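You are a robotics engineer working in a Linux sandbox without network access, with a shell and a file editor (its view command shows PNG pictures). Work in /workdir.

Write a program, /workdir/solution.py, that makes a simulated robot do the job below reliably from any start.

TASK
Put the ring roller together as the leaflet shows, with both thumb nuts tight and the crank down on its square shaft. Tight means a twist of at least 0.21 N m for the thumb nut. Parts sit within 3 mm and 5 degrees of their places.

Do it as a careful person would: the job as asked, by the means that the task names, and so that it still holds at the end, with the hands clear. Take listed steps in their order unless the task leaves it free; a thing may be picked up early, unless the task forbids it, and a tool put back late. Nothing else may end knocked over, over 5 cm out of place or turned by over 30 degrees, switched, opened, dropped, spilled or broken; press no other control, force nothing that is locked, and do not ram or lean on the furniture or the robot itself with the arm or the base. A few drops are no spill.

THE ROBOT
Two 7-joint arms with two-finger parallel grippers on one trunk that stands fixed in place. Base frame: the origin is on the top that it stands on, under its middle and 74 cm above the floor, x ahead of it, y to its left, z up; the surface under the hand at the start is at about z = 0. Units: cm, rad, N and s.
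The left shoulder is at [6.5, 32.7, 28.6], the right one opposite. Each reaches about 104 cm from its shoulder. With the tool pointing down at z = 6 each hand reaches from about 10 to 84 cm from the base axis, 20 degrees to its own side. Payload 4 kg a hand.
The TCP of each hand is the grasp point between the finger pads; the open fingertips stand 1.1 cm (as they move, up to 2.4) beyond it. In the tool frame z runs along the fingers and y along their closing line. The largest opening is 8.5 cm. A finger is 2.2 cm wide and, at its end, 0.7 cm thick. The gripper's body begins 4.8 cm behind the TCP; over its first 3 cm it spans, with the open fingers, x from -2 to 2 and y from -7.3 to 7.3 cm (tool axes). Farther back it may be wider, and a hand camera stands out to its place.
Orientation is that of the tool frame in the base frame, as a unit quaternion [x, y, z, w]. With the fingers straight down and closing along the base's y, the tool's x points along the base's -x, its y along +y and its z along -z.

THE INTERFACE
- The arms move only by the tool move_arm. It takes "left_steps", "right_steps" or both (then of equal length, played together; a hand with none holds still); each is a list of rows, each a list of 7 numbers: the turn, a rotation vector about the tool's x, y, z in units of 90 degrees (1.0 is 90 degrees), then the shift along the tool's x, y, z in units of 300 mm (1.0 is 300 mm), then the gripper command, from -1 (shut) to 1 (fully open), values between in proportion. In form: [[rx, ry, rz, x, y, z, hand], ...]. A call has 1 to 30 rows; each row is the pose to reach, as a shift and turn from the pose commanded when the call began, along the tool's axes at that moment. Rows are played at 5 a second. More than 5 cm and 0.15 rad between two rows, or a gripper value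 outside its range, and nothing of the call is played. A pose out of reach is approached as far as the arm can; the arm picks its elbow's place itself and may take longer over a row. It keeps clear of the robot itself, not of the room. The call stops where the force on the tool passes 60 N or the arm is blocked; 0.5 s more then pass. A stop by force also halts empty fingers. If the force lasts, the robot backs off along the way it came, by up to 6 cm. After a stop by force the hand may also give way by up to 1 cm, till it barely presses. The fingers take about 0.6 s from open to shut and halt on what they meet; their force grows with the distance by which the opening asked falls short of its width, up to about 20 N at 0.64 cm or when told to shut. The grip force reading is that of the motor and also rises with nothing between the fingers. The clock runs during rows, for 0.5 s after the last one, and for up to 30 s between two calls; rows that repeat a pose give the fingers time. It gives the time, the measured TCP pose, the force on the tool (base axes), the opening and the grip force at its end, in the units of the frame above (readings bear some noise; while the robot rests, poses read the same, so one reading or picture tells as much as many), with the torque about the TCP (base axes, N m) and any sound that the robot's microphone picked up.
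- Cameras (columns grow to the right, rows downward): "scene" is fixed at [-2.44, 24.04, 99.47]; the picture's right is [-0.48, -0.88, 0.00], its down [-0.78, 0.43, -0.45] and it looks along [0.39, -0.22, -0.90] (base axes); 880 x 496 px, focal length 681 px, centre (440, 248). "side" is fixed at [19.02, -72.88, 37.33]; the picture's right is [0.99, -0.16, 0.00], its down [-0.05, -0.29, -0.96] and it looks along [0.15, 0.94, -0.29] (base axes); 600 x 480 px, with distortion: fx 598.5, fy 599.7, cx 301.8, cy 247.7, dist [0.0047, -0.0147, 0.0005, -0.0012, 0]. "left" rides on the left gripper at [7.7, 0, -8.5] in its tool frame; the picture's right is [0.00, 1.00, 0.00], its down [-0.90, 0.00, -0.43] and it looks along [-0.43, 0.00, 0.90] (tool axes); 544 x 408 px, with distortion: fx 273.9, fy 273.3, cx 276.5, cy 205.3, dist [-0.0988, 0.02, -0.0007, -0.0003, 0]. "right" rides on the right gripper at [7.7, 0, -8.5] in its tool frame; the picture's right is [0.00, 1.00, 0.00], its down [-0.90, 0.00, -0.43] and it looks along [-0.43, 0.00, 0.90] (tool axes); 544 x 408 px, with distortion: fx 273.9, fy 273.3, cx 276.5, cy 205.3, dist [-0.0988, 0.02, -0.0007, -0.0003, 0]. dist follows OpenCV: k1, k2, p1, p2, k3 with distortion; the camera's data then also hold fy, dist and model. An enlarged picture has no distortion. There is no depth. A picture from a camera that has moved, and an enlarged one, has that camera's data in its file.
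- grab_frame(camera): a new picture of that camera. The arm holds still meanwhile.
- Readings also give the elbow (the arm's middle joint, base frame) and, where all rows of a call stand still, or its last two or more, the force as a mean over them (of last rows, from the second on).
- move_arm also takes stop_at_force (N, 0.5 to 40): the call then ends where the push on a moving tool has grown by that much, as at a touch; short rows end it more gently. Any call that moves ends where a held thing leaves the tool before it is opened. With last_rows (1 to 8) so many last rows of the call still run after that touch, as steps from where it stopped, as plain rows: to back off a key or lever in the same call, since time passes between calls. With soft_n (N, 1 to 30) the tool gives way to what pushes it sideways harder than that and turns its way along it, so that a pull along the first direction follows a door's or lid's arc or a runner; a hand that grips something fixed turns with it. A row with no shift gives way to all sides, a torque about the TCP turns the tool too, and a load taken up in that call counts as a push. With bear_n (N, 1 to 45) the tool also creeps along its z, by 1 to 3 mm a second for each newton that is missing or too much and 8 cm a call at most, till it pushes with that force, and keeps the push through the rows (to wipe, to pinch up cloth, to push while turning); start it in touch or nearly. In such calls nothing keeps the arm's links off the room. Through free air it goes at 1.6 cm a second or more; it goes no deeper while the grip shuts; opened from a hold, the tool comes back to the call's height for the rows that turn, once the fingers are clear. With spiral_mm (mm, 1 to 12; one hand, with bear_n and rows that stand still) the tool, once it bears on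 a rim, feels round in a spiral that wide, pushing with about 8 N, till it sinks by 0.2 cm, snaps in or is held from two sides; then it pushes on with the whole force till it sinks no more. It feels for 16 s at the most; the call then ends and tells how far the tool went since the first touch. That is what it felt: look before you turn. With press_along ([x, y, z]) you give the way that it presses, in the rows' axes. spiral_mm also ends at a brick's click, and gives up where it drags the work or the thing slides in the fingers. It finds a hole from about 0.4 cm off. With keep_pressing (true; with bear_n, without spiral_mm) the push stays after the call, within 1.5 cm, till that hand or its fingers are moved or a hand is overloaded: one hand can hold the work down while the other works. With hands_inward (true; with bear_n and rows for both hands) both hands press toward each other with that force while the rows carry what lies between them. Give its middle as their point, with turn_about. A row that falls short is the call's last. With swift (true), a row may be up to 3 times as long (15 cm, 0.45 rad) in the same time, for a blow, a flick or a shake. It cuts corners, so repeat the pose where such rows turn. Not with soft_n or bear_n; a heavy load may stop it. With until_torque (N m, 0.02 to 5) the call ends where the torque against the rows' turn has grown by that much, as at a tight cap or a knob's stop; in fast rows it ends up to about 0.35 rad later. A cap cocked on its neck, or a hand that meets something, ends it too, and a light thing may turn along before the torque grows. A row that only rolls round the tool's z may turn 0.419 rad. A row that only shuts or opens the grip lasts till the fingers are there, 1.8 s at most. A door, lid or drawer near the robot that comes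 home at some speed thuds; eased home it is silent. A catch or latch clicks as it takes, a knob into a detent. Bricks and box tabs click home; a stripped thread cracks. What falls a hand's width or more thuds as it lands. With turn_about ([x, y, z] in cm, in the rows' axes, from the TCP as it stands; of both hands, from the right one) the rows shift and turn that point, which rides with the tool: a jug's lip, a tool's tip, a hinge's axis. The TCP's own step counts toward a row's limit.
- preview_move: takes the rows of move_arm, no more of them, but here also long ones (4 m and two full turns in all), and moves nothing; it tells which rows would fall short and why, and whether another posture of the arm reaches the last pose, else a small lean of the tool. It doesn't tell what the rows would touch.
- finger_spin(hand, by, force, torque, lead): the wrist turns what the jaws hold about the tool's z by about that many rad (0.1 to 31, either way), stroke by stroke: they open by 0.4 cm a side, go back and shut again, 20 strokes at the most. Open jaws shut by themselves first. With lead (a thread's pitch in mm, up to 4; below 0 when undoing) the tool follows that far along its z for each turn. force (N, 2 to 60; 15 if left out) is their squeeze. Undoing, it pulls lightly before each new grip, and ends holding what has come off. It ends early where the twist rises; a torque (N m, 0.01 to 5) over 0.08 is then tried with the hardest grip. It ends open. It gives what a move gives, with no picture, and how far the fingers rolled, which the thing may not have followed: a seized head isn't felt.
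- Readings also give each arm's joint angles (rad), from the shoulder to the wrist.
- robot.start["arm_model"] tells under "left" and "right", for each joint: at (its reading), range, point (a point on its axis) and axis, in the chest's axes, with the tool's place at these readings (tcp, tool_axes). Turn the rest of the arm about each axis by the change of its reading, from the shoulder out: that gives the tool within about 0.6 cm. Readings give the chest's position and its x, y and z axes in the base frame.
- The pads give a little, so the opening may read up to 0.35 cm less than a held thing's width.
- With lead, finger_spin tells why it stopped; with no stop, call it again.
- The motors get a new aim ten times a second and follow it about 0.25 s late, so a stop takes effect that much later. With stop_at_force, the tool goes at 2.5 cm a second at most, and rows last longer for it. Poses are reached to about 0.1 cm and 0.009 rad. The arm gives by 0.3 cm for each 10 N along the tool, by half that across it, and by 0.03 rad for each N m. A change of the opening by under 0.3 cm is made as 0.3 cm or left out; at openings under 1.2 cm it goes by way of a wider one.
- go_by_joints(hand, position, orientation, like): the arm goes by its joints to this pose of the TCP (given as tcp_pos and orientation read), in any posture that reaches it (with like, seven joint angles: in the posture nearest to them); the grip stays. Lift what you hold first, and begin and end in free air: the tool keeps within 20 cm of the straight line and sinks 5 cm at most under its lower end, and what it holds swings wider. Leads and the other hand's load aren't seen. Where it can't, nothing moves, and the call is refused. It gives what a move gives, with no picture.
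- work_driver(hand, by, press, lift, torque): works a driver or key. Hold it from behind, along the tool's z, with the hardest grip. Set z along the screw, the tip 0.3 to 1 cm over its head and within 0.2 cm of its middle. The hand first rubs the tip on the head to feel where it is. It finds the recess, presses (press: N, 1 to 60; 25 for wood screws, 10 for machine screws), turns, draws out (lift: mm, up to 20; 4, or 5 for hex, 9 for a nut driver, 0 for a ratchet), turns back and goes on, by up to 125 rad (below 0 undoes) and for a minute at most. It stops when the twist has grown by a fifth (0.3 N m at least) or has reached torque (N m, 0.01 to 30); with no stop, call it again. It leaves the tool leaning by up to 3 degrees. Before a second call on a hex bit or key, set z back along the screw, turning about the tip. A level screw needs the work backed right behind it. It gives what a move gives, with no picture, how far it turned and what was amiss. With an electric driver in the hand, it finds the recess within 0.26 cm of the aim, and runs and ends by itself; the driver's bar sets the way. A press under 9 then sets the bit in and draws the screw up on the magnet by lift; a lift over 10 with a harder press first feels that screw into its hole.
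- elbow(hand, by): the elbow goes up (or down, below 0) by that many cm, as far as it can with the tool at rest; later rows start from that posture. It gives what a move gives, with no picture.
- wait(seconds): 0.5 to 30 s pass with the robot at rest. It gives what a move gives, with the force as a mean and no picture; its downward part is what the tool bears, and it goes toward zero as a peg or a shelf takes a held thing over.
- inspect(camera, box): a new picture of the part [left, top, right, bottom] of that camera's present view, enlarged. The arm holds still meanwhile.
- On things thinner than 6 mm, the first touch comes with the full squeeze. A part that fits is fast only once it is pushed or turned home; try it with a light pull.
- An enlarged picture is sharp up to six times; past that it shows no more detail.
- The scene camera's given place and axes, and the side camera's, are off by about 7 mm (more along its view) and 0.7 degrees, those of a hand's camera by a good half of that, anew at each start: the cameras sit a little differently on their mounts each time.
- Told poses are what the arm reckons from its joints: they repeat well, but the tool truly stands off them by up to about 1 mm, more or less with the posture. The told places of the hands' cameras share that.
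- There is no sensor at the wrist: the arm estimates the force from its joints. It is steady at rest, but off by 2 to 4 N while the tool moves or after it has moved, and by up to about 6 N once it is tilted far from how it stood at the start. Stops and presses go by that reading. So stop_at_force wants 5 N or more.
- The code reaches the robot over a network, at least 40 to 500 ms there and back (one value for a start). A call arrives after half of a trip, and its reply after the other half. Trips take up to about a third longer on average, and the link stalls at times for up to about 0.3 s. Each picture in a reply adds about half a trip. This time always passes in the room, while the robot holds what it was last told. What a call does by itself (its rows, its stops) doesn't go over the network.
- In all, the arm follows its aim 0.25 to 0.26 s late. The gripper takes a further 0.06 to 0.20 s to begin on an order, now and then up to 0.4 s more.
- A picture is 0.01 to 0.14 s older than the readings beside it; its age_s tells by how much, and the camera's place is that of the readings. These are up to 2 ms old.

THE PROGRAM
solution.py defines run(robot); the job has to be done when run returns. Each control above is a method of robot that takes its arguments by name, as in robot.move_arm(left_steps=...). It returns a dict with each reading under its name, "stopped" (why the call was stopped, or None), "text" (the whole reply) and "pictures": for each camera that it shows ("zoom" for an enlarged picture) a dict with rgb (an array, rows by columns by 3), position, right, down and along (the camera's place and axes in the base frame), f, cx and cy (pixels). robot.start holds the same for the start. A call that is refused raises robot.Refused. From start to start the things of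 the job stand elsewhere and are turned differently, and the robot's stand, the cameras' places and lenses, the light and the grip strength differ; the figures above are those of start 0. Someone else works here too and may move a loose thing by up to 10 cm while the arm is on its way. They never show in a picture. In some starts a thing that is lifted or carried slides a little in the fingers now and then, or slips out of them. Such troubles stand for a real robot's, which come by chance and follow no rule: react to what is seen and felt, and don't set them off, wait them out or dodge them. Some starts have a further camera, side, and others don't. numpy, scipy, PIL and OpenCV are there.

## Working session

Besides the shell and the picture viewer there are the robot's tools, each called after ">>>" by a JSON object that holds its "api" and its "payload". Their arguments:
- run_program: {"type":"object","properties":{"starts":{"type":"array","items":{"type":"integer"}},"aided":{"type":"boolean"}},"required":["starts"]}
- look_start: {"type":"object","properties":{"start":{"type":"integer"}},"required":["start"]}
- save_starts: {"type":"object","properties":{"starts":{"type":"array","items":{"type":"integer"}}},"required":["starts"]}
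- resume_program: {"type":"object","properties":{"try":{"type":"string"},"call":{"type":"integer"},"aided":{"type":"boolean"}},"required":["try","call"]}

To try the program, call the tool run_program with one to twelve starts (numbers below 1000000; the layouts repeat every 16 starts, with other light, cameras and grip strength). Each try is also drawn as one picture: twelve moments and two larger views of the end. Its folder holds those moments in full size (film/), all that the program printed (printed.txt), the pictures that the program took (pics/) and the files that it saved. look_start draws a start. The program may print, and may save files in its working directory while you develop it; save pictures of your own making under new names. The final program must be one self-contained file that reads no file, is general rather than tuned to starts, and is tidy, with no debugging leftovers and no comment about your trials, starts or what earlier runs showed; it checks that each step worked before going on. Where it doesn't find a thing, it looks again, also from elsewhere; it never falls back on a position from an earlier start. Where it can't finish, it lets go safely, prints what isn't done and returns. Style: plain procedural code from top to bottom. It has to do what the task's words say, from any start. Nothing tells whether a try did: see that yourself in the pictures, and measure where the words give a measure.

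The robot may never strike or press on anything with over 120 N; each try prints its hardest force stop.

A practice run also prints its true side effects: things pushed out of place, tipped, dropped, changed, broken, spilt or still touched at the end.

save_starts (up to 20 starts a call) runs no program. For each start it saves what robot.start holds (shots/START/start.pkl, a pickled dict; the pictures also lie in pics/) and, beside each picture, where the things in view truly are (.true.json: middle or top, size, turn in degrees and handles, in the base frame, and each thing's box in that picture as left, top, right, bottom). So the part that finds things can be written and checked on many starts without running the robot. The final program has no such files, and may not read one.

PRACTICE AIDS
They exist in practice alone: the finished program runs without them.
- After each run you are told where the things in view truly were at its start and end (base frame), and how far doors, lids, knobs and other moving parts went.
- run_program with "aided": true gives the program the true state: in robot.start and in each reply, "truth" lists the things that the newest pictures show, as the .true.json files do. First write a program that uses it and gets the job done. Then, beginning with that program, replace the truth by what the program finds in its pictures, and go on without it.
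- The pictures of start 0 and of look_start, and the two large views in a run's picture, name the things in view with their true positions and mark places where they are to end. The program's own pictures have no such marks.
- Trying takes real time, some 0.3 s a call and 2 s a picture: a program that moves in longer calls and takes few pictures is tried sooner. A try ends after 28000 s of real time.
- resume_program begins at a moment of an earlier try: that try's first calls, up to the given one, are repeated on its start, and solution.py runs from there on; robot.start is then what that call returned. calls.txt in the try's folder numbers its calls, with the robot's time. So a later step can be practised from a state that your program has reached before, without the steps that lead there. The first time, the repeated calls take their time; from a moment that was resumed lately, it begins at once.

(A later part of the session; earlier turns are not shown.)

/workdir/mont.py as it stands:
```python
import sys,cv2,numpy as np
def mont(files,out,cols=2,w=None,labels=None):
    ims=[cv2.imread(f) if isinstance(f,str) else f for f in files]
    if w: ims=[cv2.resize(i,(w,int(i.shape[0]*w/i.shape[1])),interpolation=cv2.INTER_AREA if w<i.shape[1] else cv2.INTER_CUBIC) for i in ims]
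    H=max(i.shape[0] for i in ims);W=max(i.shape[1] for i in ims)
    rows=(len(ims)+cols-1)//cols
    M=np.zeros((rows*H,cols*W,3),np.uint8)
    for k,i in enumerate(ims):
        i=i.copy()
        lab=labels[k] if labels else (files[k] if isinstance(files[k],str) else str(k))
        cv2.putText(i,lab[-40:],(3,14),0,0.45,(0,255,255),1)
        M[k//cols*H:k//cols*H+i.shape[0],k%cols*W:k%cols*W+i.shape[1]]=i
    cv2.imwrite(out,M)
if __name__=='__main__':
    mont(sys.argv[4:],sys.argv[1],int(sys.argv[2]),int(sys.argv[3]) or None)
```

```bash
cd /workdir && cat src/30_views.py src/40_fit.py
```

```text
# ---------------------------------------------------------------- pictures

def camera_place(picture):
    axes = Rotation.from_matrix(np.c_[picture["right"], picture["down"], picture["along"]]).as_matrix()
    return pose(picture["position"], axes)


def lens_of(picture):
    return dict(f=picture["f"], centre=np.array([picture["cx"], picture["cy"]]), size=picture["rgb"].shape[1::-1])


def project(view, points):
    local = (points - view["place"][:3, 3]) @ view["place"][:3, :3]
    return view["centre"] + view["f"] * local[..., :2] / np.maximum(local[..., 2:], 0.5)


def depth(view, points):
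    return (points - view["place"][:3, 3]) @ view["place"][:3, 2]


def on_level(view, pixel, height):
    """The point at this height that the pixel shows."""
    eye, ray = view["place"][:3, 3], view["place"][:3, :3] @ np.r_[(pixel - view["centre"]) / view["f"], 1]
    return eye + ray * (height - eye[2]) / min(ray[2], -0.05)


def pick_pixels(image, pixels, outside=0):
    columns, rows = np.floor(pixels).astype(int).T
    inside = (columns >= 0) & (columns < image.shape[1]) & (rows >= 0) & (rows < image.shape[0])
    return np.where(inside, image[rows * inside, columns * inside], outside).T


def fill_hull(image, pixels, value):
    hull = cv2.convexHull((np.clip(pixels - 0.5, -20000, 20000) * 16).astype(np.int32))
    cv2.fillConvexPoly(image, hull, value, cv2.LINE_8, 4)


def grown(image, radius):
    size = 2 * round(radius) + 1
    return cv2.dilate(image, cv2.getStructuringElement(cv2.MORPH_ELLIPSE, (size, size)))


def painted(view, shape, place):
    """The thing drawn as this view would show it: one more than the number of the paint, or 0 beside it."""
    labels = np.zeros(view["size"][::-1], np.uint8)
    eye = carried(inv(place), view["place"][:3, 3])
    for piece in sorted(shape["solids"], key=lambda piece: norm(piece["middle"] - eye) + 3 * piece["radius"])[::-1]:
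        corners = carried(place, piece["corners"])
        if depth(view, corners).max() > 1:
            fill_hull(labels, project(view, corners), PAINTS.index(piece["paint"]) + 1)
    for corners, side in shape["holes"]:
        if side * (eye[2] - corners[0, 2]) > 0:
            fill_hull(labels, project(view, carried(place, corners)), len(PAINTS))
    return labels


def paint_maps(colour):
    """How well each pixel matches each paint, from its colour against that of the table."""
    redder, greener, lighter = np.moveaxis(colour, 2, 0)
    warmer = 0.45 * redder + 0.89 * greener
    green = ramp(0.4 * np.minimum(greener, 0) - redder, 0.08, 0.24)
    red = ramp(redder - 0.6 * np.maximum(greener, 0), 0.2, 0.5)
    rich, gold = ramp(greener, 0.28, 0.5), ramp(greener - 4 * redder, -0.15, 0.15)
    grey, black = ramp(-warmer, 0.04, 0.11), ramp(-lighter, 0.9, 1.3) * ramp(warmer, 0.08, -0.02)
    return dict(green=green, red=red, yellow=rich * gold * (1 - green), bronze=rich * (1 - gold) * (1 - red),
                wood=ramp(warmer, 0.07, 0.15) * ramp(redder, 0.04, 0.1) * (1 - rich) * (1 - red),
                steel=np.maximum(grey, black) * (1 - green),
                dark=np.maximum(grey * ramp(-lighter, -0.1, 0.4), black) * (1 - green))


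def make_view(world, camera, picture):
    """A picture with its camera's true place, its paints, and masks of what the robot hides in it."""
    rgb = cv2.GaussianBlur(picture["rgb"].astype(np.float32), (0, 0), 0.8)
    told = camera_place(picture)
    view = dict(lens_of(picture), told=told, place=told @ world["mount_error"][camera], fingers=[],
                blind=np.zeros(rgb.shape[:2], np.uint8), tones=np.dstack([-2 * np.diff(rgb, axis=2), rgb.mean(2)]))
    for *middle, radius in robot_balls(world, camera):
        if depth(view, np.array(middle)) > radius:
            ball = middle + radius * np.vstack([ring(1, 0, sides=8)[:, order] for order in ([0, 1, 2], [2, 0, 1], [1, 2, 0])])
            fill_hull(view["blind"], project(view, ball), 1)
    view["covered"] = view["blind"].copy()
    if camera in HANDS:
        width = opening(world, camera)
        fingers = model([block("dark", *box, 9) for box in finger_boxes(width) + body_boxes(width)[:2]])
        view["fingers"] = [dict(shape=fingers, place=tool_place(world, camera))]
        view["covered"] |= grown(painted(view, fingers, tool_place(world, camera)), view["f"] / 50).astype(bool)
    logs = np.log(rgb + 4)
    colour = np.dstack([-np.diff(logs, axis=2), logs.mean(2)])
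    if camera not in world["table_colour"]:
        table = project(view, np.array(list(product(range(12, 50), range(-55, 56), [0]))))
        columns, rows = table[pick_pixels(view["covered"], table, 1) == 0].astype(int).T
        world["table_colour"][camera] = np.median(colour[rows, columns] if len(rows) > 200 else np.vstack(colour), axis=0)
    view["paints"] = paint_maps(colour - world["table_colour"][camera])
    return view


def look(world, camera, target=None, radius=None):
    """A new view from this camera: all it sees, or an enlarged one of the ball round the target."""
    carrier = tool_place(world, camera) if camera in HANDS else pose()
    lens = dict(world["lens"][camera], place=carrier @ world["mount"][camera] @ world["mount_error"][camera])
    size = np.array(lens["size"])
    low, high = np.zeros(2), size
    if target is not None:
        share = np.clip(2 * radius * lens["f"] / max(depth(lens, target), 1) / size[1], 0.17, 1)
        low = np.clip(project(lens, target) - share * size / 2, 0, (1 - share) * size)
        high = low + share * size
    reply = world["robot"].inspect(camera=camera, box=[int(value) for value in (*low, *high)])
    return make_view(world, camera, reply["pictures"]["zoom"])


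# ---------------------------------------------------------------- laying a model over a picture

FINE = (("edge", 0.25), ("edge", 0.17), ("edge", 0.11), ("edge", 0.07), ("edge", 0.04))
BY_PAINT = (("paint", 1.2), ("paint", 0.9), ("paint", 0.6), ("paint", 0.4), ("edge", 0.17))
BY_EDGES = (("shift", 1.1), ("shift", 0.5), ("edge", 0.17))
FROM_AFAR = (("paint", 2.5), ("paint", 2.0)) + BY_PAINT
ON_LEVEL = (0.006, 0.006, 0.3, 2, 2, 0.03)
ANY_WAY = (0.3, 0.3, 0.3, 2, 2, 1.5)


def hidden(shape, points, eye):
    """Which points the shape hides from the eye, all in the shape's frame."""
    result = np.zeros(len(points), bool)
    rays = eye - points
    for piece in shape["solids"]:
        near = norm(np.cross(piece["middle"] - points, rays), axis=1) < piece["radius"] * norm(rays, axis=1)
        normals, offsets = piece["planes"][:, :3].T, piece["planes"][:, 3]
        slopes = rays[near] @ normals
        crossings = -(points[near] @ normals + offsets + 0.015) / np.where(np.abs(slopes) < 1e-9, 1e-9, slopes)
        result[near] |= np.where(slopes < 0, crossings, 0).max(1) < np.where(slopes >= 0, crossings, 1).min(1)
    return result


def visible_marks(view, shape, place, others):
    """The points on a thing's edges that this view would show, and their share of those on its near side."""
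    eye = carried(inv(place), view["place"][:3, 3])
    marks = shape["marks"]
    sight = unit(eye - marks[:, :3])
    first, second = (sight * marks[:, 6:9]).sum(1), (sight * marks[:, 9:12]).sum(1)
    outline = (first > 0) != (second > 0)
    hole = shape["paints"] == PAINTS.index("hole")
    crease = (np.minimum(first, second) > 0.1) & (((marks[:, 6:9] * marks[:, 9:12]).sum(1) < 0.87) | hole)
    chosen = np.flatnonzero(outline | crease)
    chosen = chosen[~hidden(shape, marks[chosen, :3], eye)]
    whole = marks[chosen, 12].sum()
    points = carried(place, marks[chosen, :3])
    shown = (pick_pixels(view["blind"], project(view, points), 1) == 0) & (depth(view, points) > 1)
    for other in view["fingers"] + others:
        back = inv(other["place"])
        shown[shown] = ~hidden(other["shape"], carried(back, points[shown]), carried(back, view["place"][:3, 3]))
    chosen, points = chosen[shown], points[shown]
    pixels = project(view, points)
    along = project(view, points + 0.01 * marks[chosen, 3:6] @ place[:3, :3].T) - pixels
    outward = project(view, points + 0.01 * (marks[chosen, 6:9] + marks[chosen, 9:12]) @ place[:3, :3].T) - pixels
    normals = unit(along[:, ::-1] * (1, -1))
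    normals *= np.where((normals * outward).sum(1, keepdims=True) < 0, -1, 1)
    scale = view["f"] / max(depth(view, carried(place, shape["middle"])), 1)
    lengths = marks[chosen, 12] * norm(along, axis=1) * 100 / scale
    return dict(points=points, pixels=pixels, normals=normals, scale=scale, paints=shape["paints"][chosen],
                lengths=lengths, weights=lengths * (0.3 + 0.7 * outline + 1.7 * hole)[chosen], outline=outline[chosen],
                share=marks[chosen, 12].sum() / max(whole, 1e-6))


def across(image, marks, steps, aside=0.0):
    """The image's values along each mark's normal."""
    normals = marks["normals"]
    pixels = (marks["pixels"] + aside * normals[:, ::-1] * (1, -1))[:, None] + steps[:, None] * normals[:, None]
    return cv2.remap(image, (pixels - 0.5).astype(np.float32), None, cv2.INTER_LINEAR, borderMode=cv2.BORDER_REPLICATE)


def edges_across(view, marks, reach):
    """For each pixel along each mark's normal: how clear an edge lies there, and its exact offset."""
    steps = np.arange(-int(reach) - 2, int(reach) + 3)
    tones = np.mean([across(view["tones"], marks, steps, aside) for aside in (-1.5, 0, 1.5)], axis=0)
    slope = norm(np.gradient(tones, axis=1), axis=2) / (tones[..., 2].mean(1, keepdims=True) + 20)
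    before, at, after = slope[:, :-2], slope[:, 1:-1], slope[:, 2:]
    between = np.clip(0.5 * (before - after) / (before - 2 * at + after - 1e-9), -0.5, 0.5)
    return ((at >= before) & (at > after)) * at ** 2 / (at ** 2 + 0.03 ** 2), steps[1:-1] + between


def edge_offsets(view, marks, reach):
    """How many pixels beside each mark the picture has its edge, and how clear that edge is."""
    clear, offsets = edges_across(view, marks, 2.5 * reach)
    best = np.arange(len(clear)), (clear * np.exp(-0.5 * (offsets / reach) ** 2)).argmax(1)
    return offsets[best], clear[best]


def shift_offsets(view, marks, reach):
    """The offsets that come of shifting all the marks together to where most of them lie on edges."""
    clear = cv2.GaussianBlur(edges_across(view, marks, 1.5 * reach)[0], (2 * int(reach / 4) + 3, 1), reach / 14 + 0.5)
    offsets = marks["normals"] @ np.transpose(list(product(np.linspace(-reach, reach, 25), repeat=2)))
    votes = np.take_along_axis(clear, np.round(offsets).astype(int) + clear.shape[1] // 2, axis=1)
    return offsets[:, (marks["weights"] @ votes).argmax()], 3 * np.ones(len(clear))


def paint_offsets(view, marks, reach, labels, unknown):
    """How many pixels of its paint the picture has too many at each mark of the outline."""
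    steps = np.linspace(-reach, reach, 21)
    drawn = across(labels.astype(np.float32), marks, steps)
    known = (across(unknown, marks, steps) == 0) & (drawn % 1 == 0)
    offsets = np.zeros(len(drawn))
    for paint in set(marks["paints"][marks["outline"]]):
        seen = across(view["paints"][PAINTS[paint]], marks, steps)
        excess = (seen - (drawn == paint + 1)) * known * np.isin(drawn, (0, paint + 1))
        offsets[marks["paints"] == paint] = excess.sum(1)[marks["paints"] == paint] * reach / 10
    return offsets, (marks["outline"] & (drawn[:, 13] != marks["paints"] + 1)) * known.mean(1)


def in_line(view, shape, place, others):
    """Those of the others that may overlap the thing in this view."""
    def cone(shape, place):
        ray = carried(place, shape["middle"]) - view["place"][:3, 3]
        return unit(ray), np.arcsin(min((shape["radius"] + 1) / norm(ray), 1))

    ray, half = cone(shape, place)
    cones = [cone(other["shape"], other["place"]) for other in others]
    return [other for other, (its_ray, its_half) in zip(others, cones) if ray @ its_ray > np.cos(half + its_half)]


def unknown_pixels(view, others, shape):
    """Where the robot or another thing could hide this shape or pass for it; the plate's green cannot."""
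    unknown = view["covered"].copy()
    for other in others:
        labels = painted(view, other["shape"], other["place"])
        unknown |= labels > (other["shape"] is SHAPES["plate"] and shape is not SHAPES["plate"])
    return unknown


def fit(view, shape, place, spread, stages, others=(), axes=np.eye(3)):
    """The place near the given one at which the model matches the view best.

    The spread says how far it may turn about, and shift along, each of the axes.
    """
    start, others = place, in_line(view, shape, place, others)
    to_axes = np.kron(np.eye(2), axes.T) / np.array(spread)[:, None]
    stiffness = to_axes.T @ to_axes
    unknown = unknown_pixels(view, others, shape) if stages[0][0] == "paint" else None
    for cue, reach in stages:
        marks = visible_marks(view, shape, place, others)
        if len(marks["points"]) < 10:
            break
        reach = max(max(reach, shape["blur"]) * marks["scale"], 1.2)
        if cue == "paint":
            offsets, weights = paint_offsets(view, marks, reach, painted(view, shape, place), unknown)
        else:
            offsets, weights = (edge_offsets if cue == "edge" else shift_offsets)(view, marks, reach)
        middle = carried(place, shape["middle"])
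        shifts = np.stack([((project(view, marks["points"] + 0.01 * axis) - marks["pixels"]) * marks["normals"]).sum(1)
                           for axis in np.eye(3)], axis=1) * 100
        slopes = np.c_[np.cross(marks["points"] - middle, shifts), shifts]
        gone = np.r_[untwist(place @ inv(start))[:3], middle - carried(start, shape["middle"])]
        step = np.zeros(6)
        for _ in range(4):
            trust = 2 * weights * marks["lengths"] / (reach ** 2 + 3 * (offsets - slopes @ step) ** 2)
            step = np.linalg.solve(slopes.T @ (trust[:, None] * slopes) + stiffness,
                                   slopes.T @ (trust * offsets) - stiffness @ gone)
        place = pose(middle) @ twist(step) @ pose(-middle) @ place
    return place


def paint_match(view, shape, place, others):
    """How much more of the thing's main paint there is inside its outline than just outside."""
    labels = painted(view, shape, place)
    left, top, width, height = cv2.boundingRect(labels)
    if not width:
        return 0.0
    area = np.s_[max(top - 9, 0):top + height + 9, max(left - 9, 0):left + width + 9]
    labels, known = labels[area], unknown_pixels(view, others, shape)[area] == 0
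    main = np.bincount(labels.ravel(), minlength=len(PAINTS) + 1)[1:-1].argmax()
    paint = view["paints"][PAINTS[main]][area]
    margin = min(0.5 * view["f"] / max(depth(view, place[:3, 3]), 1), 9)
    inside, beside = (labels == main + 1) & known, (grown(labels, margin) > 0) & (labels == 0) & known
    return max(paint[inside].sum() / (inside.sum() + 1) - paint[beside].sum() / (beside.sum() + 1), 0)


def edge_match(view, shape, place, others):
    """How well the model's edges lie on the picture's (0 to 1), and how much of the thing is in sight."""
    marks = visible_marks(view, shape, place, others)
    if len(marks["points"]) < 10:
        return 0.0, 0.0
    reach = max(shape["blur"] * marks["scale"], 0.8)
    offsets, clear = edge_offsets(view, marks, reach)
    return np.average(np.sqrt(clear) * np.exp(-0.5 * (offsets / reach) ** 2), weights=marks["weights"]), marks["share"]


def sighting(view, name, place, others):
    """What is kept about a thing: where it is, how well that matches the view, and how closely it was seen."""
    shape = SHAPES[name]
    others = in_line(view, shape, place, others)
    edges, share = edge_match(view, shape, place, others)
    return dict(kind=name, shape=shape, place=place, share=share, seated=False,
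                quality=edges * (0.25 + 0.75 * paint_match(view, shape, place, others)) ** 0.3,
                scale=view["f"] / max(depth(view, place[:3, 3]), 1))


def measure(view, name, place, spread, others, ways=(BY_PAINT, BY_EDGES)):
    """The best sighting of the thing near this place, over its look-alike turns and these ways of fitting."""
    shape, spins = SHAPES[name], KINDS[name]["spins"]
    others = in_line(view, shape, place, others)
    sightings = []
    for stages in ways:
        near = fit(view, shape, place, spread, stages, others)
        near = max((near @ turn("z", spin) for spin in spins), key=lambda spun: edge_match(view, shape, spun, others)[0])
        sightings.append(sighting(view, name, fit(view, shape, near, spread, FINE[1:], others), others))
        if sightings[-1]["quality"] > 0.75:
            break
    return best_of(sightings)


def best_of(sightings):
    return max(sightings, key=lambda seen: seen["quality"])
```

```bash
cd /workdir && cat src/50_find.py; cat dev/hook.py; cat dev/lg; cat dev/build.sh; cat dev/replay.py; cat dev/t_tr.py; ls runs dev
```

```text
# ---------------------------------------------------------------- finding things

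FOUND = 0.5
SMALL_PAINTS = ("red", "yellow", "wood", "bronze", "steel")


def window(view, low, size, shrink):
    """The camera that shows this part of the view, shrunk."""
    return dict(place=view["place"], f=view["f"] * shrink, centre=(view["centre"] - low) * shrink,
                size=tuple(np.maximum(np.round(size * shrink), 1).astype(int).tolist()))


def guesses(view, kind, stances, box, unknown, level):
    """The likeliest place of such a thing at a patch of its paint, with a score, for each way it may lie."""
    shape = kind["shape"]
    middle = on_level(view, box[:2] + box[2:] / 2, level + 1.5)
    scale = view["f"] / depth(view, middle)
    reach = int(1.25 * shape["radius"] * scale + 0.7 * scale)
    shrink = min(1, 22 / reach + 1.2 / scale)
    low = box[:2] - reach
    area = window(view, low, box[2:] + 2 * reach, shrink)
    warp = np.c_[np.eye(2) * shrink, (0.5 - low) * shrink - 0.5]
    doubt = cv2.warpAffine(unknown.astype(np.float32), warp, area["size"], borderValue=1)
    paints = {piece["paint"] for piece in shape["solids"]}
    seen = {paint: cv2.warpAffine(view["paints"][paint], warp, area["size"]) * (1 - doubt) for paint in paints}
    found = []
    for stance, period in stances:
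        for degrees in np.arange(0, period, 10 if shape["radius"] > 5 else 20):
            place = pose((*middle[:2], level)) @ turn("z", degrees) @ stance
            centre = carried(place, shape["middle"])
            labels = painted(window(view, project(view, centre) - reach, np.full(2, 2 * reach), shrink), shape, place)
            beside = ((grown(labels, max(0.6 * scale * shrink, 1)) > 0) & (labels == 0)).astype(np.float32)
            score = -0.8 * cv2.matchTemplate(seen[kind["paint"]], beside, cv2.TM_CCORR) / (beside.sum() + 1)
            for paint in sorted(paints):
                inside = (labels == PAINTS.index(paint) + 1).astype(np.float32)
                score += (cv2.matchTemplate(seen[paint] + 0.4 * doubt, inside, cv2.TM_CCORR)
                          / (np.count_nonzero(labels % len(PAINTS)) + 1))
            _, best, _, corner = cv2.minMaxLoc(score)
            there = on_level(view, low + reach + np.array(corner) / shrink, centre[2])
            found.append((best, pose(there - centre) @ place))
    return found


def grounded(view, name, place, reach):
    """The place, moved along the line of sight onto the table if the thing is no more than this far above it."""
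    gap = carried(place, SHAPES[name]["corners"])[:, 2].min()
    sight = carried(place, SHAPES[name]["middle"]) - view["place"][:3, 3]
    return pose(sight * gap / max(-sight[2], 1)) @ place if gap < reach else place


def settle(view, name, place, others):
    """A sighting of such a thing near this place: lying as guessed or, if that fits better, any other way."""
    if name == "plate":
        return measure(view, name, place, (0.015, 0.015, 0.3, 2, 2, 1), others)
    if tilt(place) < 8:
        place = pose(place[:3, 3]) @ turn("z", heading(place))
    level = measure(view, name, grounded(view, name, place, 0.8), ON_LEVEL, others)
    if name != "crank" and (name not in PARTS or not 0.2 < level["quality"] < 0.7):
        return level
    askew = measure(view, name, place, ANY_WAY, others)["place"]
    askew = sighting(view, name, grounded(view, name, askew, 0), others)
    return askew if askew["quality"] > level["quality"] + 0.07 * (name != "crank") else level


def patches(view, paint, others):
    """Boxes (left, top, width, height) round the patches of this paint on the bench that no thing explains."""
    shape = min((kind["shape"] for kind in KINDS.values() if kind["paint"] == paint), key=lambda shape: shape["radius"])
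    free = grown(unknown_pixels(view, others, shape), view["f"] / 200) == 0
    found = []
    for least in (0.95, 0.5):
        mask = cv2.morphologyEx(np.uint8(free & (view["paints"][paint] > least)), cv2.MORPH_OPEN, np.ones((3, 3), np.uint8))
        for stats in cv2.connectedComponentsWithStats(mask)[2][1:]:
            centre = stats[:2] + stats[2:4] / 2
            point = on_level(view, centre, 1.5)
            area = stats[4] * (depth(view, point) / view["f"]) ** 2 / shape["radius"] ** 2
            new = all(norm(box[:2] + box[2:] / 2 - centre) > 0.25 * box[2:].max() for _, box in found)
            if new and 0.2 < area < 7 and -10 < point[0] < 70 and abs(point[1]) < 80:
                found.append((area * least, stats[:4]))
    return [box for _, box in sorted(found, key=lambda patch: -patch[0])]


def explain(view, paint, box, others):
    """The best sighting of a thing of this paint at a patch, trying the usual stances before the others."""
    kinds = [kind for kind in KINDS.values() if kind["paint"] == paint]
    unknown = unknown_pixels(view, others, kinds[0]["shape"])
    point = on_level(view, box[:2] + box[2:] / 2, 3)
    level = PLATE_TOP * any(other["kind"] == "plate" and (np.abs(carried(inv(other["place"]), point)[:2]) < (7, 11)).all()
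                            for other in others)
    best = dict(quality=0, share=0)
    for usual in (True, False):
        found = []
        for kind in kinds:
            split = 4 if kind["name"] == "crank" else 1
            stances = kind["stances"][:split] if usual else kind["stances"][split:]
            found += [(score, kind["name"], place) for score, place in guesses(view, kind, stances, box, unknown, level)]
        tried = []
        for score, name, place in sorted(found, key=lambda guess: -guess[0]):
            least = max(0.1 if usual else 0.3, max(guess[0] for guess in found) - 0.3)
            if score < least or len(tried) == 4 or best["quality"] > 0.8:
                break
            if all(name != other or norm(untwist(inv(earlier) @ place)[:3]) > 0.6 for other, earlier in tried):
                tried.append((name, place))
                best = best_of([best, settle(view, name, place, others)])
        if best["quality"] > 0.66:
            break
    return best


def printed_on(other, seen):
    """Whether what was seen is only a picture on the leaflet."""
    return other["kind"] == "leaflet" and touches(other["shape"], carried(inv(other["place"]), [middle_of(seen)]), 1)


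def search(view, paints, known):
    """Sightings of things at the patches of these paints that no known thing explains."""
    found = []
    for paint in paints:
        tried = []
        while len(tried) < 6:
            boxes = [box for box in patches(view, paint, known + found)
                     if all(np.abs(box - earlier).max() > 4 for earlier in tried)]
            if not boxes:
                break
            tried.append(boxes[0])
            seen = explain(view, paint, boxes[0], known + found)
            clear = seen["share"] > 0.4 and seen["quality"] > FOUND + 0.25 * (1 - seen["share"])
            if clear and not any(printed_on(other, seen) for other in known):
                found.append(seen)
    return found


def find_leaflet(views):
    """The leaflet, by its three rows of three green pictures on pale paper, or None."""
    green = [(y + dy, up + du) for y, up in product((-13.3, 0, 13.3), (3.3, 11.6, 21.7))
             for dy, du in ((-3, 0), (3, 0.3), (-1.5, -1), (1, -0.7))]
    paper = list(product((-20, -6.7, 6.7, 20), (3, 8, 12, 17, 22))) + list(product((-13.3, 0, 13.3), (0.4, 18, 26)))
    points = np.array([(up * np.sin(LEAFLET_LEAN), y, up * np.cos(LEAFLET_LEAN) + 0.3) for y, up in green + paper])
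    maps = []
    for view in views:
        lean = cv2.GaussianBlur(view["paints"]["green"], (0, 0), view["f"] / 150)
        pale = view["paints"]["steel"] * (1 - view["paints"]["dark"])
        maps.append([(image * (view["covered"] == 0)).astype(np.float32) for image in (lean - 0.2, 0.5 * pale - lean)])
    best, spans = np.array([25.0, 0, 0]), np.array([60.0, 70, 180])
    for steps in ((2.5, 2.5, 10), (0.7, 0.7, 2.5), (0.25, 0.25, 0.8)):
        xs, ys, angles = (np.arange(-span, span + step / 2, step) + at for at, span, step in zip(best, spans, steps))
        shifts = np.array(list(product(xs, ys, [0])))
        scores = np.zeros((len(angles), len(shifts)))
        for (row, degrees), (view, images) in product(enumerate(angles), zip(views, maps)):
            pixels = project(view, shifts[:, None] + carried(turn("z", degrees), points))
            scores[row] += pick_pixels(images[0], pixels[:, :len(green)]).sum(1)
            scores[row] += pick_pixels(images[1], pixels[:, len(green):]).sum(1)
        row, column = np.unravel_index(scores.argmax(), scores.shape)
        best, spans = np.r_[shifts[column, :2], angles[row]], 1.5 * np.array(steps)
    return dict(kind="leaflet", shape=SHAPES["leaflet"], place=pose((*best[:2], 0)) @ turn("z", best[2]), seated=True,
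                quality=scores.max())




# ======================= DEV HOOK =======================
import pickle as _pk, time as _tm, sys as _sys, traceback as _tb
np.set_printoptions(suppress=True, linewidth=220, precision=2)
_LOG = []
_W = {}
def dlog(*a):
    line = '[%6.1f] ' % _W.get('clock', 0) + ' '.join(str(x) for x in a)
    _LOG.append(line)
    open('log.txt', 'a').write(line + '\n')
class _Rec:
    def __init__(self, robot):
        self._r = robot; self.start = robot.start; self.Refused = robot.Refused; self.n = 0
        self.f = open('rec.pkl', 'wb'); self._save('start', {}, robot.start)
    def _save(self, name, kw, r):
        r = dict(r)
        if 'pictures' in r:
            r['pictures'] = {c: dict(p, rgb=cv2.imencode('.png', p['rgb'])[1]) for c, p in r['pictures'].items()}
        _pk.dump((name, kw, r), self.f); self.f.flush()
    def __getattr__(self, name):
        def call(**kw):
            try:
                r = getattr(self._r, name)(**kw)
            except self.Refused as e:
                dlog('REFUSED', name, e); self._save(name, kw, dict(refused=str(e))); raise
            self.n += 1
            if r.get('stopped'): r['text'] = r['text'].replace(r['stopped'], '')
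            self._save(name, kw, r)
            _W['clock'] = r.get('clock', _W.get('clock', 0)); _W['truth'] = r.get('truth') or _W.get('truth')
            extra = [l for l in r['text'].split('\n') if l.strip() and not l.startswith(('left_', 'right_', 'chest', 'clock')) and 'joints allow a turn' not in l]
            h = 'left' if 'left_steps' in kw or kw.get('hand') == 'left' else 'right'
            if name == 'inspect':
                dlog('#%d' % self.n, 'inspect', kw)
            elif h + '_tcp_pos' in r:
                dlog('#%d' % self.n, name, h, len(kw.get(h + '_steps', [])), {k: v for k, v in kw.items() if 'steps' not in k} or '', 'p', r[h + '_tcp_pos'], 'w', r[h + '_gripper_width'],
                     'F', r[h + '_force'], 'Mz', r[h + '_moment'][2], 'q', np.round(r[h + '_joint angles'], 1), (r['stopped'] or '')[:90], ' | '.join(extra)[:500])
            else:
                dlog('#%d' % self.n, name, ' | '.join(extra)[:400])
            return r
        return call
def _brief(t):
    return '%s%s t%.0f h%.0f q%.2f s%.2f' % (t['kind'], middle_of(t), tilt(t['place']), heading(t['place']), t['quality'], t.get('share', 0))
def _state(world):
    return {k: v for k, v in world.items() if k != 'robot'}
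def _slim(x):
    if isinstance(x, dict): return {k: _slim(v) for k, v in x.items() if k not in ('shape', 'robot', 'pictures')}
    if isinstance(x, list): return [_slim(v) for v in x]
    return x
def _fat(x):
    if isinstance(x, dict):
        x = {k: _fat(v) for k, v in x.items()}
        if 'kind' in x: x['shape'] = SHAPES[x['kind']]
    if isinstance(x, list): return [_fat(v) for v in x]
    return x
def _trace(name, after=None):
    f = globals()[name]
    def g(*a, **k):
        t0 = _tm.process_time(); r = f(*a, **k)
        dlog('  <' + name + '>', 'cpu %.1f' % (_tm.process_time() - t0), after(r, *a, **k) if after else r)
        return r
    globals()[name] = g
_wake = wake
def wake(robot):
    _W['world'] = _wake(_Rec(robot)); return _W['world']
_trace('search', lambda r, *a: [_brief(t) for t in r])
_se = settle
def settle(*a):
    r = _se(*a)
    if r['quality'] > .4 and r['share'] > .3 or _sys._getframe(1).f_code.co_name == 'notice': dlog('  <settle>', _sys._getframe(1).f_code.co_name, _brief(r))
    return r
_trace('find_leaflet', lambda r, *a: _brief(r))
_trace('calibrate', lambda r, w: (r, w['plate'][:3, 3], heading(w['plate']), {c: untwist(e) * (57, 57, 57, 1, 1, 1) for c, e in w['mount_error'].items()}))
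_trace('survey', lambda r, w, n: [_brief(t) for t in w['things'] if t['kind'] in n])
_trace('best_plan', lambda p, w, t, *a: p and '%s %s c%.1f open%.1f w%.1f g%s tilt %.0f/%.0f goal%s t%.0f h%.0f' % (t['kind'], p['hand'], p['cost'], p['opening'] or 0, p['width'], p['grasp'][:3, 3],
       tilt(t['place'] @ p['grasp'] @ DOWN), tilt(p['goal'] @ p['grasp'] @ DOWN), p['goal'][:3, 3], tilt(p['goal']), heading(p['goal'])))
_trace('plate_shift', lambda r, w, *a: untwist(inv(w['plate']) @ r @ w['plate']) * (57, 57, 57, 1, 1, 1))
_trace('offset', lambda r, g, p: (np.array(r), (inv(g) @ p)[:2, 3], 'h %.1f' % heading(inv(g) @ p)))
_trace('confirm', lambda r, w, p: (r, _brief(p)))
for _n in ('pick', 'close_on', 'lower_onto_seat', 'set_aside', 'set_down', 'run_down', 'tighten', 'turn_crank'): _trace(_n)
_trace('read_square', lambda r, w, c: heading(inv(w['plate']) @ seated(w, 'drive')['place']))
_rd, _ti = run_down, tighten
def run_down(world):
    if not _W['cfg'].get('quick'): return _rd(world)
    n = world['held']; stroke(world, n['hand'], 1.2, .03); n['goal'] = raised(n['goal'], .83); return True
def tighten(world):
    return bool(_W['cfg'].get('quick')) or _ti(world)
_mh = measure_held
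def measure_held(world):
    g = world['held']['grasp']; _W['sight'] = []; r = _mh(world)
    dlog('  <measure_held>', r, 'change in tool frame', untwist(inv(world['held']['grasp']) @ g) * (57, 57, 57, 1, 1, 1), np.array(_W['sight'])); return r
_si = sighting
def sighting(*a):
    r = _si(*a); _W.setdefault('sight', []).append(r['quality']); return r
_fp = fit_part
def fit_part(world, name, seat):
    k = next(i for i, (n, s) in enumerate(STEPS) if s is seat)
    if k < _W.get('skip', 0): return True
    if k >= _W.get('until', 99): return False
    n = world['robot'].n
    _pk.dump((k, _slim(world)), open('w_%d.pkl' % n, 'wb'))
    dlog('=== STEP', k, name, 'after call', n); print('step', k, name, 'call', n, 'clock', _W.get('clock'))
    return _fp(world, name, seat)
_run = run
def run(robot):
    import json as _js, os as _os
    cfg = _js.load(open('/workdir/dev/cfg.json')) if _os.path.exists('/workdir/dev/cfg.json') else {}
    _W['until'] = cfg.get('until', 99); _W['cfg'] = cfg; t0 = _tm.time()
    if robot.start.get('clock') != 0:
        k, w = _pk.load(open('/workdir/runs/' + cfg['resume'], 'rb')); w = _fat(w); w['robot'] = _Rec(robot); _W['world'] = w; _W['skip'] = k
        w['robot'].n = int(cfg['resume'].split('_')[-1][:-4])
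        globals().update(wake=lambda r: w, clear_view=lambda w: 0, find_bench=lambda w: 1, calibrate=lambda w: 1)
    try:
        _run(robot)
    finally:
        _pk.dump(_slim(_W['world']), open('world.pkl', 'wb')); print('clock', _W.get('clock'), 'real %.0f' % (_tm.time() - t0))
#!/bin/bash
# lg RUN from-pattern [to-pattern] [width]: log without settle lines
sed -n "/$2/,/${3:-NEVERMATCH}/p" /workdir/runs/$1/log.txt | grep -v -e '<settle>' -e 'inspect {' -e '<search> cpu [0-9.]* \[\]' | sed -e 's/move_arm/mv/; s/stopped in row \([0-9]*\) ([a-z]* hand): /STOP\1 /; s/the force on the tool changed by as much as was asked.*/touch/; s/cpu [0-9.]* //; s/stop_at_force/saf/; s/, .press_along.: [^}]*//' | cut -c1-${4:-200}
#!/bin/bash
# build.sh -> solution.py (final); build.sh dev [extra.py] -> with the dev hook appended
cd /workdir
cat src/*.py > dev/lib.py
if [ "$1" = dev ]; then cat dev/lib.py dev/hook.py $2 > solution.py; elif [ "$1" = final ]; then cp dev/lib.py solution.py; fi
"""replay.py RUN wcall call..: reruns fit_part offline with the run's own code and draws the sightings at these calls"""
from tools import *
import importlib.util
d=sys.argv[1];n0=int(sys.argv[2]);want=list(map(int,sys.argv[3:]));R=records(d)
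src=open(f'/workdir/runs/{d}/solution.py').read().split('# ======================= DEV HOOK')[0]
G={};exec(compile(src,'sol','exec'),G)
def fat2(x):
    if isinstance(x,dict):
        x={k:fat2(v) for k,v in x.items()}
        if 'kind' in x: x['shape']=G['SHAPES'][x['kind']]
    if isinstance(x,list): return [fat2(v) for v in x]
    return x
k,w=pickle.load(open(f'/workdir/runs/{d}/w_{n0}.pkl','rb'));w=fat2(w)
class Done(Exception): pass
class Rob:
    n=n0
    def __getattr__(s,name):
        def call(**kw):
            flush()
            s.n+=1
            if s.n>max(want) or s.n>=len(R): raise Done
            assert R[s.n][0]==name,(s.n,name,R[s.n][0])
            return unpack(R[s.n][2])
        return call
w['robot']=Rob();ims=[];labs=[];cur=[]
si=G['sighting']
def sighting2(view,name,place,others):
    r=si(view,name,place,others)
    if w['robot'].n in want: cur.append((view,r,others))
    return r
G['sighting']=sighting2
def flush():
    if not cur: return
    n=w['robot'].n;first=cur[0][1]['kind'];v,r,o=max([c for c in cur if c[1]['kind']==first],key=lambda c:c[1]['quality'])
    im=(255*(unpack(R[n][2])['pictures']['zoom']['rgb'][:,:,::-1]/255)**.7).astype(np.uint8);z=900/im.shape[1];im=cv2.resize(im,None,fx=z,fy=z,interpolation=cv2.INTER_CUBIC)
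    m=G['visible_marks'](v,r['shape'],r['place'],o)
    for q in m['pixels']*z-.5: cv2.circle(im,(int(q[0]*8),int(q[1]*8)),6,(255,255,0),-1,cv2.LINE_AA,3)
    ims.append(im);labs.append('%d %s'%(n,brief(r)));print(labs[-1]);cur.clear()
try: G['fit_part'](w,*G['STEPS'][k])
except Done: pass
flush();mont(ims,'/workdir/v/a.png',2,None,labs)
from tools import *
d=sys.argv[1];R=records(d);names=sys.argv[2].split(',');lo,hi=int(sys.argv[3]),int(sys.argv[4]);last={}
for i,(n,k,r) in enumerate(R):
    if lo<=i<=hi:
        for t in r.get('truth') or []:
            if NAME.get(t['name']) in names:
                s={a:b for a,b in t.items() if a not in('name','size','box','handles')}
                if s!=last.get(t['name']): print(i,t['name'],s)
                last[t['name']]=s
dev:
__pycache__
build.sh
cfg.json
cls.py
colstat.py
dims.py
dims1.py
dims2.py
dims3.py
dims4.py
hook.py
leaf.py
leaf2.py
lg
lib.py
m0.py
mk_worlds.py
rect.py
replay.py
sub.py
t_align.py
t_dry.py
t_hand.py
t_logic.py
t_plan.py
t_q.py
t_r.py
t_s1.py
t_scene.py
t_search.py
t_thick.py
t_tr.py
t_v.py
tools.py
worlds.pkl
x_survey.py
x_zooms.py

runs:
002_start1
003_start10
005_start10
006_start0
006_start13
008_start1
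008_start12
008_start14
008_start5
009_start2
009_start8
010_start8
011_start2
011_start8
012_start0
012_start12
012_start13
012_start5
```

View /workdir/start0/pics/000_scene.png

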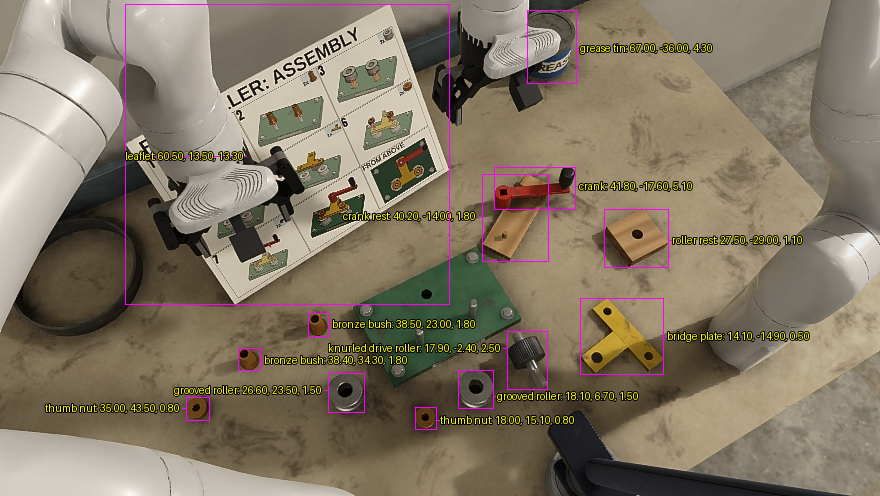

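```bash
cd /workdir && cat dev/tools.py; ls runs/012_start12 runs/012_start12/film | head -40; cat runs/012_start12/printed.txt; grep -n -e '=== STEP' -e '<set_aside>' -e '<pick>' -e '<lower_onto' -e '<confirm>' runs/012_start12/log.txt | cut -c1-160
```

```text
import sys,pickle,json,glob,time,types
sys.path[:0]=['/workdir','/workdir/dev']
from lib import *
import lib
from mont import mont
np.set_printoptions(suppress=True,linewidth=200,precision=2)
NAME={'bridge plate':'bridge','bronze bush':'bush','crank':'crank','crank rest':'crank_rest','grooved roller':'roller','knurled drive roller':'drive','leaflet':'leaflet','roller rest':'roller_rest','thumb nut':'nut'}
def truth_of(s):
    seen={}
    for k in range(s%16,64,16):
        for f in glob.glob(f'/workdir/shots/{k}/pics/*.true.json'):
            for t in json.load(open(f))['things']:
                if t['name'] in NAME: seen[(t['name'],tuple(np.round(np.array(t['centre'])/2)))]=t
    return list(seen.values())
def compare(things,truth):
    out=[];used=set()
    for t in truth:
        k=NAME.get(t['name'])
        if not k: continue
        c=[(norm(carried(x['place'],x['shape']['middle'])-t['centre']),i) for i,x in enumerate(things) if x['kind']==k]
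        if c and min(c)[0]<4:
            d,i=min(c);used.add(i);x=things[i];tl=tilt(x['place'])
            if k=='roller': tl=min(tl,180-tl)
            out.append(f"{k}:{d:.1f}/q{x['quality']:.2f}"+(f"/TILT{tl:.0f}vs{t['tilt']}" if abs(tl-t['tilt'])>8 else ''))
        else: out.append(f"{k}:MISS")
    for i,x in enumerate(things):
        if i not in used and x['kind']!='plate': out.append(f"EXTRA {x['kind']}{x['place'][:2,3].round()}q{x['quality']:.2f}")
    return ' '.join(out)
def overlay(view,things,rgb,zoom=1,text=True):
    im=cv2.resize((255*(rgb[:,:,::-1]/255)**.8).astype(np.uint8),None,fx=zoom,fy=zoom,interpolation=cv2.INTER_CUBIC)
    im[cv2.resize(view['covered'],None,fx=zoom,fy=zoom,interpolation=cv2.INTER_NEAREST)>0,2]//=2
    for t in things:
        m=visible_marks(view,t['shape'],t['place'],[o for o in things if o is not t])
        for q in m['pixels']*zoom-.5: cv2.circle(im,(int(q[0]*8),int(q[1]*8)),5,(255,255,0),-1,cv2.LINE_AA,3)
        if text and len(m['pixels']): cv2.putText(im,f"{t['kind']} {t.get('quality',0):.2f}",tuple((m['pixels'].mean(0)*zoom).astype(int).tolist()),0,.45,(0,0,255),1)
    return im
def bare_world(start):
    return dict(robot=types.SimpleNamespace(start=start),reading=start,shoulder=dict(left=np.array([6,33,28.57]),right=np.array([6,-33,28.57])),
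       mount_error={c:np.eye(4) for c in start['pictures']},table_colour={})
def records(d):
    f=open(f'/workdir/runs/{d}/rec.pkl','rb');out=[]
    while True:
        try: n,k,r=pickle.load(f)
        except EOFError: break
        if 'refused' in r: continue
        out.append((n,k,r))
    return out
def unpack(r):
    r=dict(r)
    if 'pictures' in r: r['pictures']={c:dict(p,rgb=cv2.imdecode(p['rgb'],1)) for c,p in r['pictures'].items()}
    return r
def fat(x):
    if isinstance(x,dict):
        x={k:fat(v) for k,v in x.items()}
        if 'kind' in x: x['shape']=SHAPES[x['kind']]
    if isinstance(x,list): return [fat(v) for v in x]
    return x
def world_of(d,name='world.pkl'): return fat(pickle.load(open(f'/workdir/runs/{d}/{name}','rb')))
def view_at(w,recs,n):
    w['reading']=next(r for _,_,r in recs[n::-1] if 'left_tcp_pos' in r)
    p=unpack(recs[n][2])['pictures']['zoom']
    return make_view(w,recs[n][1]['camera'],p),p['rgb']
def brief(t): return '%s%s t%.0f h%.0f q%.2f s%.2f'%(t['kind'],middle_of(t),tilt(t['place']),heading(t['place']),t['quality'],t.get('share',0))
runs/012_start12:
calls.txt
film
film.png
log.txt
pics
printed.txt
rec.pkl
solution.py
w_103.pkl
w_132.pkl
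w_150.pkl
w_179.pkl
w_27.pkl
w_43.pkl
w_58.pkl
w_73.pkl
w_88.pkl
world.pkl

runs/012_start12/film:
00_0s.png
01_25s.png
02_52s.png
03_74s.png
04_94s.png
05_114s.png
06_144s.png
07_171s.png
08_204s.png
09_248s.png
10_310s.png
11_363s.png
step 0 bush call 27 clock 62.1
step 1 bush call 43 clock 95.0
step 2 roller call 58 clock 118.1
step 3 roller call 73 clock 140.8
step 4 drive call 88 clock 162.5
step 5 bridge call 103 clock 186.1
step 6 nut call 132 clock 248.5
step 7 nut call 150 clock 280.1
step 8 crank call 179 clock 328.1
The ring roller is put together.
clock 363.0 real 1064
59:[  62.1] === STEP 0 bush after call 27
72:[  82.6]   <pick> cpu 0.9 True
84:[  91.9]   <lower_onto_seat> cpu 0.4 True
91:[  95.0]   <confirm> cpu 0.2 (True, 'bush[23.1   5.46  3.75] t0 h30 q0.89 s0.89')
92:[  95.0] === STEP 1 bush after call 43
104:[ 105.5]   <pick> cpu 1.6 True
116:[ 114.7]   <lower_onto_seat> cpu 0.5 True
123:[ 118.1]   <confirm> cpu 0.2 (True, 'bush[23.13 -3.54  3.75] t0 h14 q0.88 s0.90')
124:[ 118.1] === STEP 2 roller after call 58
136:[ 128.4]   <pick> cpu 0.3 True
148:[ 137.5]   <lower_onto_seat> cpu 0.5 True
155:[ 140.8]   <confirm> cpu 0.2 (True, 'roller[23.1   5.46  3.8 ] t0 h-47 q0.86 s0.98')
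156:[ 140.8] === STEP 3 roller after call 73
168:[ 150.2]   <pick> cpu 0.3 True
180:[ 159.3]   <lower_onto_seat> cpu 0.5 True
187:[ 162.5]   <confirm> cpu 0.2 (True, 'roller[23.13 -3.54  3.8 ] t0 h30 q0.87 s0.98')
188:[ 162.5] === STEP 4 drive after call 88
200:[ 173.1]   <pick> cpu 0.4 True
212:[ 182.6]   <lower_onto_seat> cpu 0.5 True
219:[ 186.1]   <confirm> cpu 0.2 (True, 'drive[29.52  0.98  4.95] t0 h90 q0.84 s1.00')
220:[ 186.1] === STEP 5 bridge after call 103
239:[ 213.6]   <pick> cpu 7.1 True
251:[ 222.8]   <set_aside> cpu 9.2 True
263:[ 236.4]   <pick> cpu 2.4 True
275:[ 245.3]   <lower_onto_seat> cpu 0.5 True
282:[ 248.5]   <confirm> cpu 0.2 (True, 'bridge[26.47  0.97  6.  ] t0 h0 q0.84 s0.86')
283:[ 248.5] === STEP 6 nut after call 132
297:[ 267.9]   <pick> cpu 0.4 True
310:[ 275.2]   <lower_onto_seat> cpu 0.5 True
318:[ 280.1]   <confirm> cpu 0.3 (True, 'nut[23.1   5.46  8.08] t0 h-12 q0.63 s1.00')
319:[ 280.1] === STEP 7 nut after call 150
338:[ 299.1]   <pick> cpu 1.3 True
350:[ 307.3]   <set_aside> cpu 1.9 True
362:[ 316.2]   <pick> cpu 0.4 True
375:[ 323.1]   <lower_onto_seat> cpu 0.4 True
383:[ 328.1]   <confirm> cpu 0.2 (True, 'nut[23.13 -3.54  8.08] t0 h-94 q0.90 s1.00')
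384:[ 328.1] === STEP 8 crank after call 179
401:[ 343.2]   <pick> cpu 1.4 True
413:[ 351.9]   <lower_onto_seat> cpu 0.5 True
420:[ 355.9]   <confirm> cpu 0.2 (True, 'crank[29.53 -3.92 10.45] t0 h-90 q0.82 s1.00')
```

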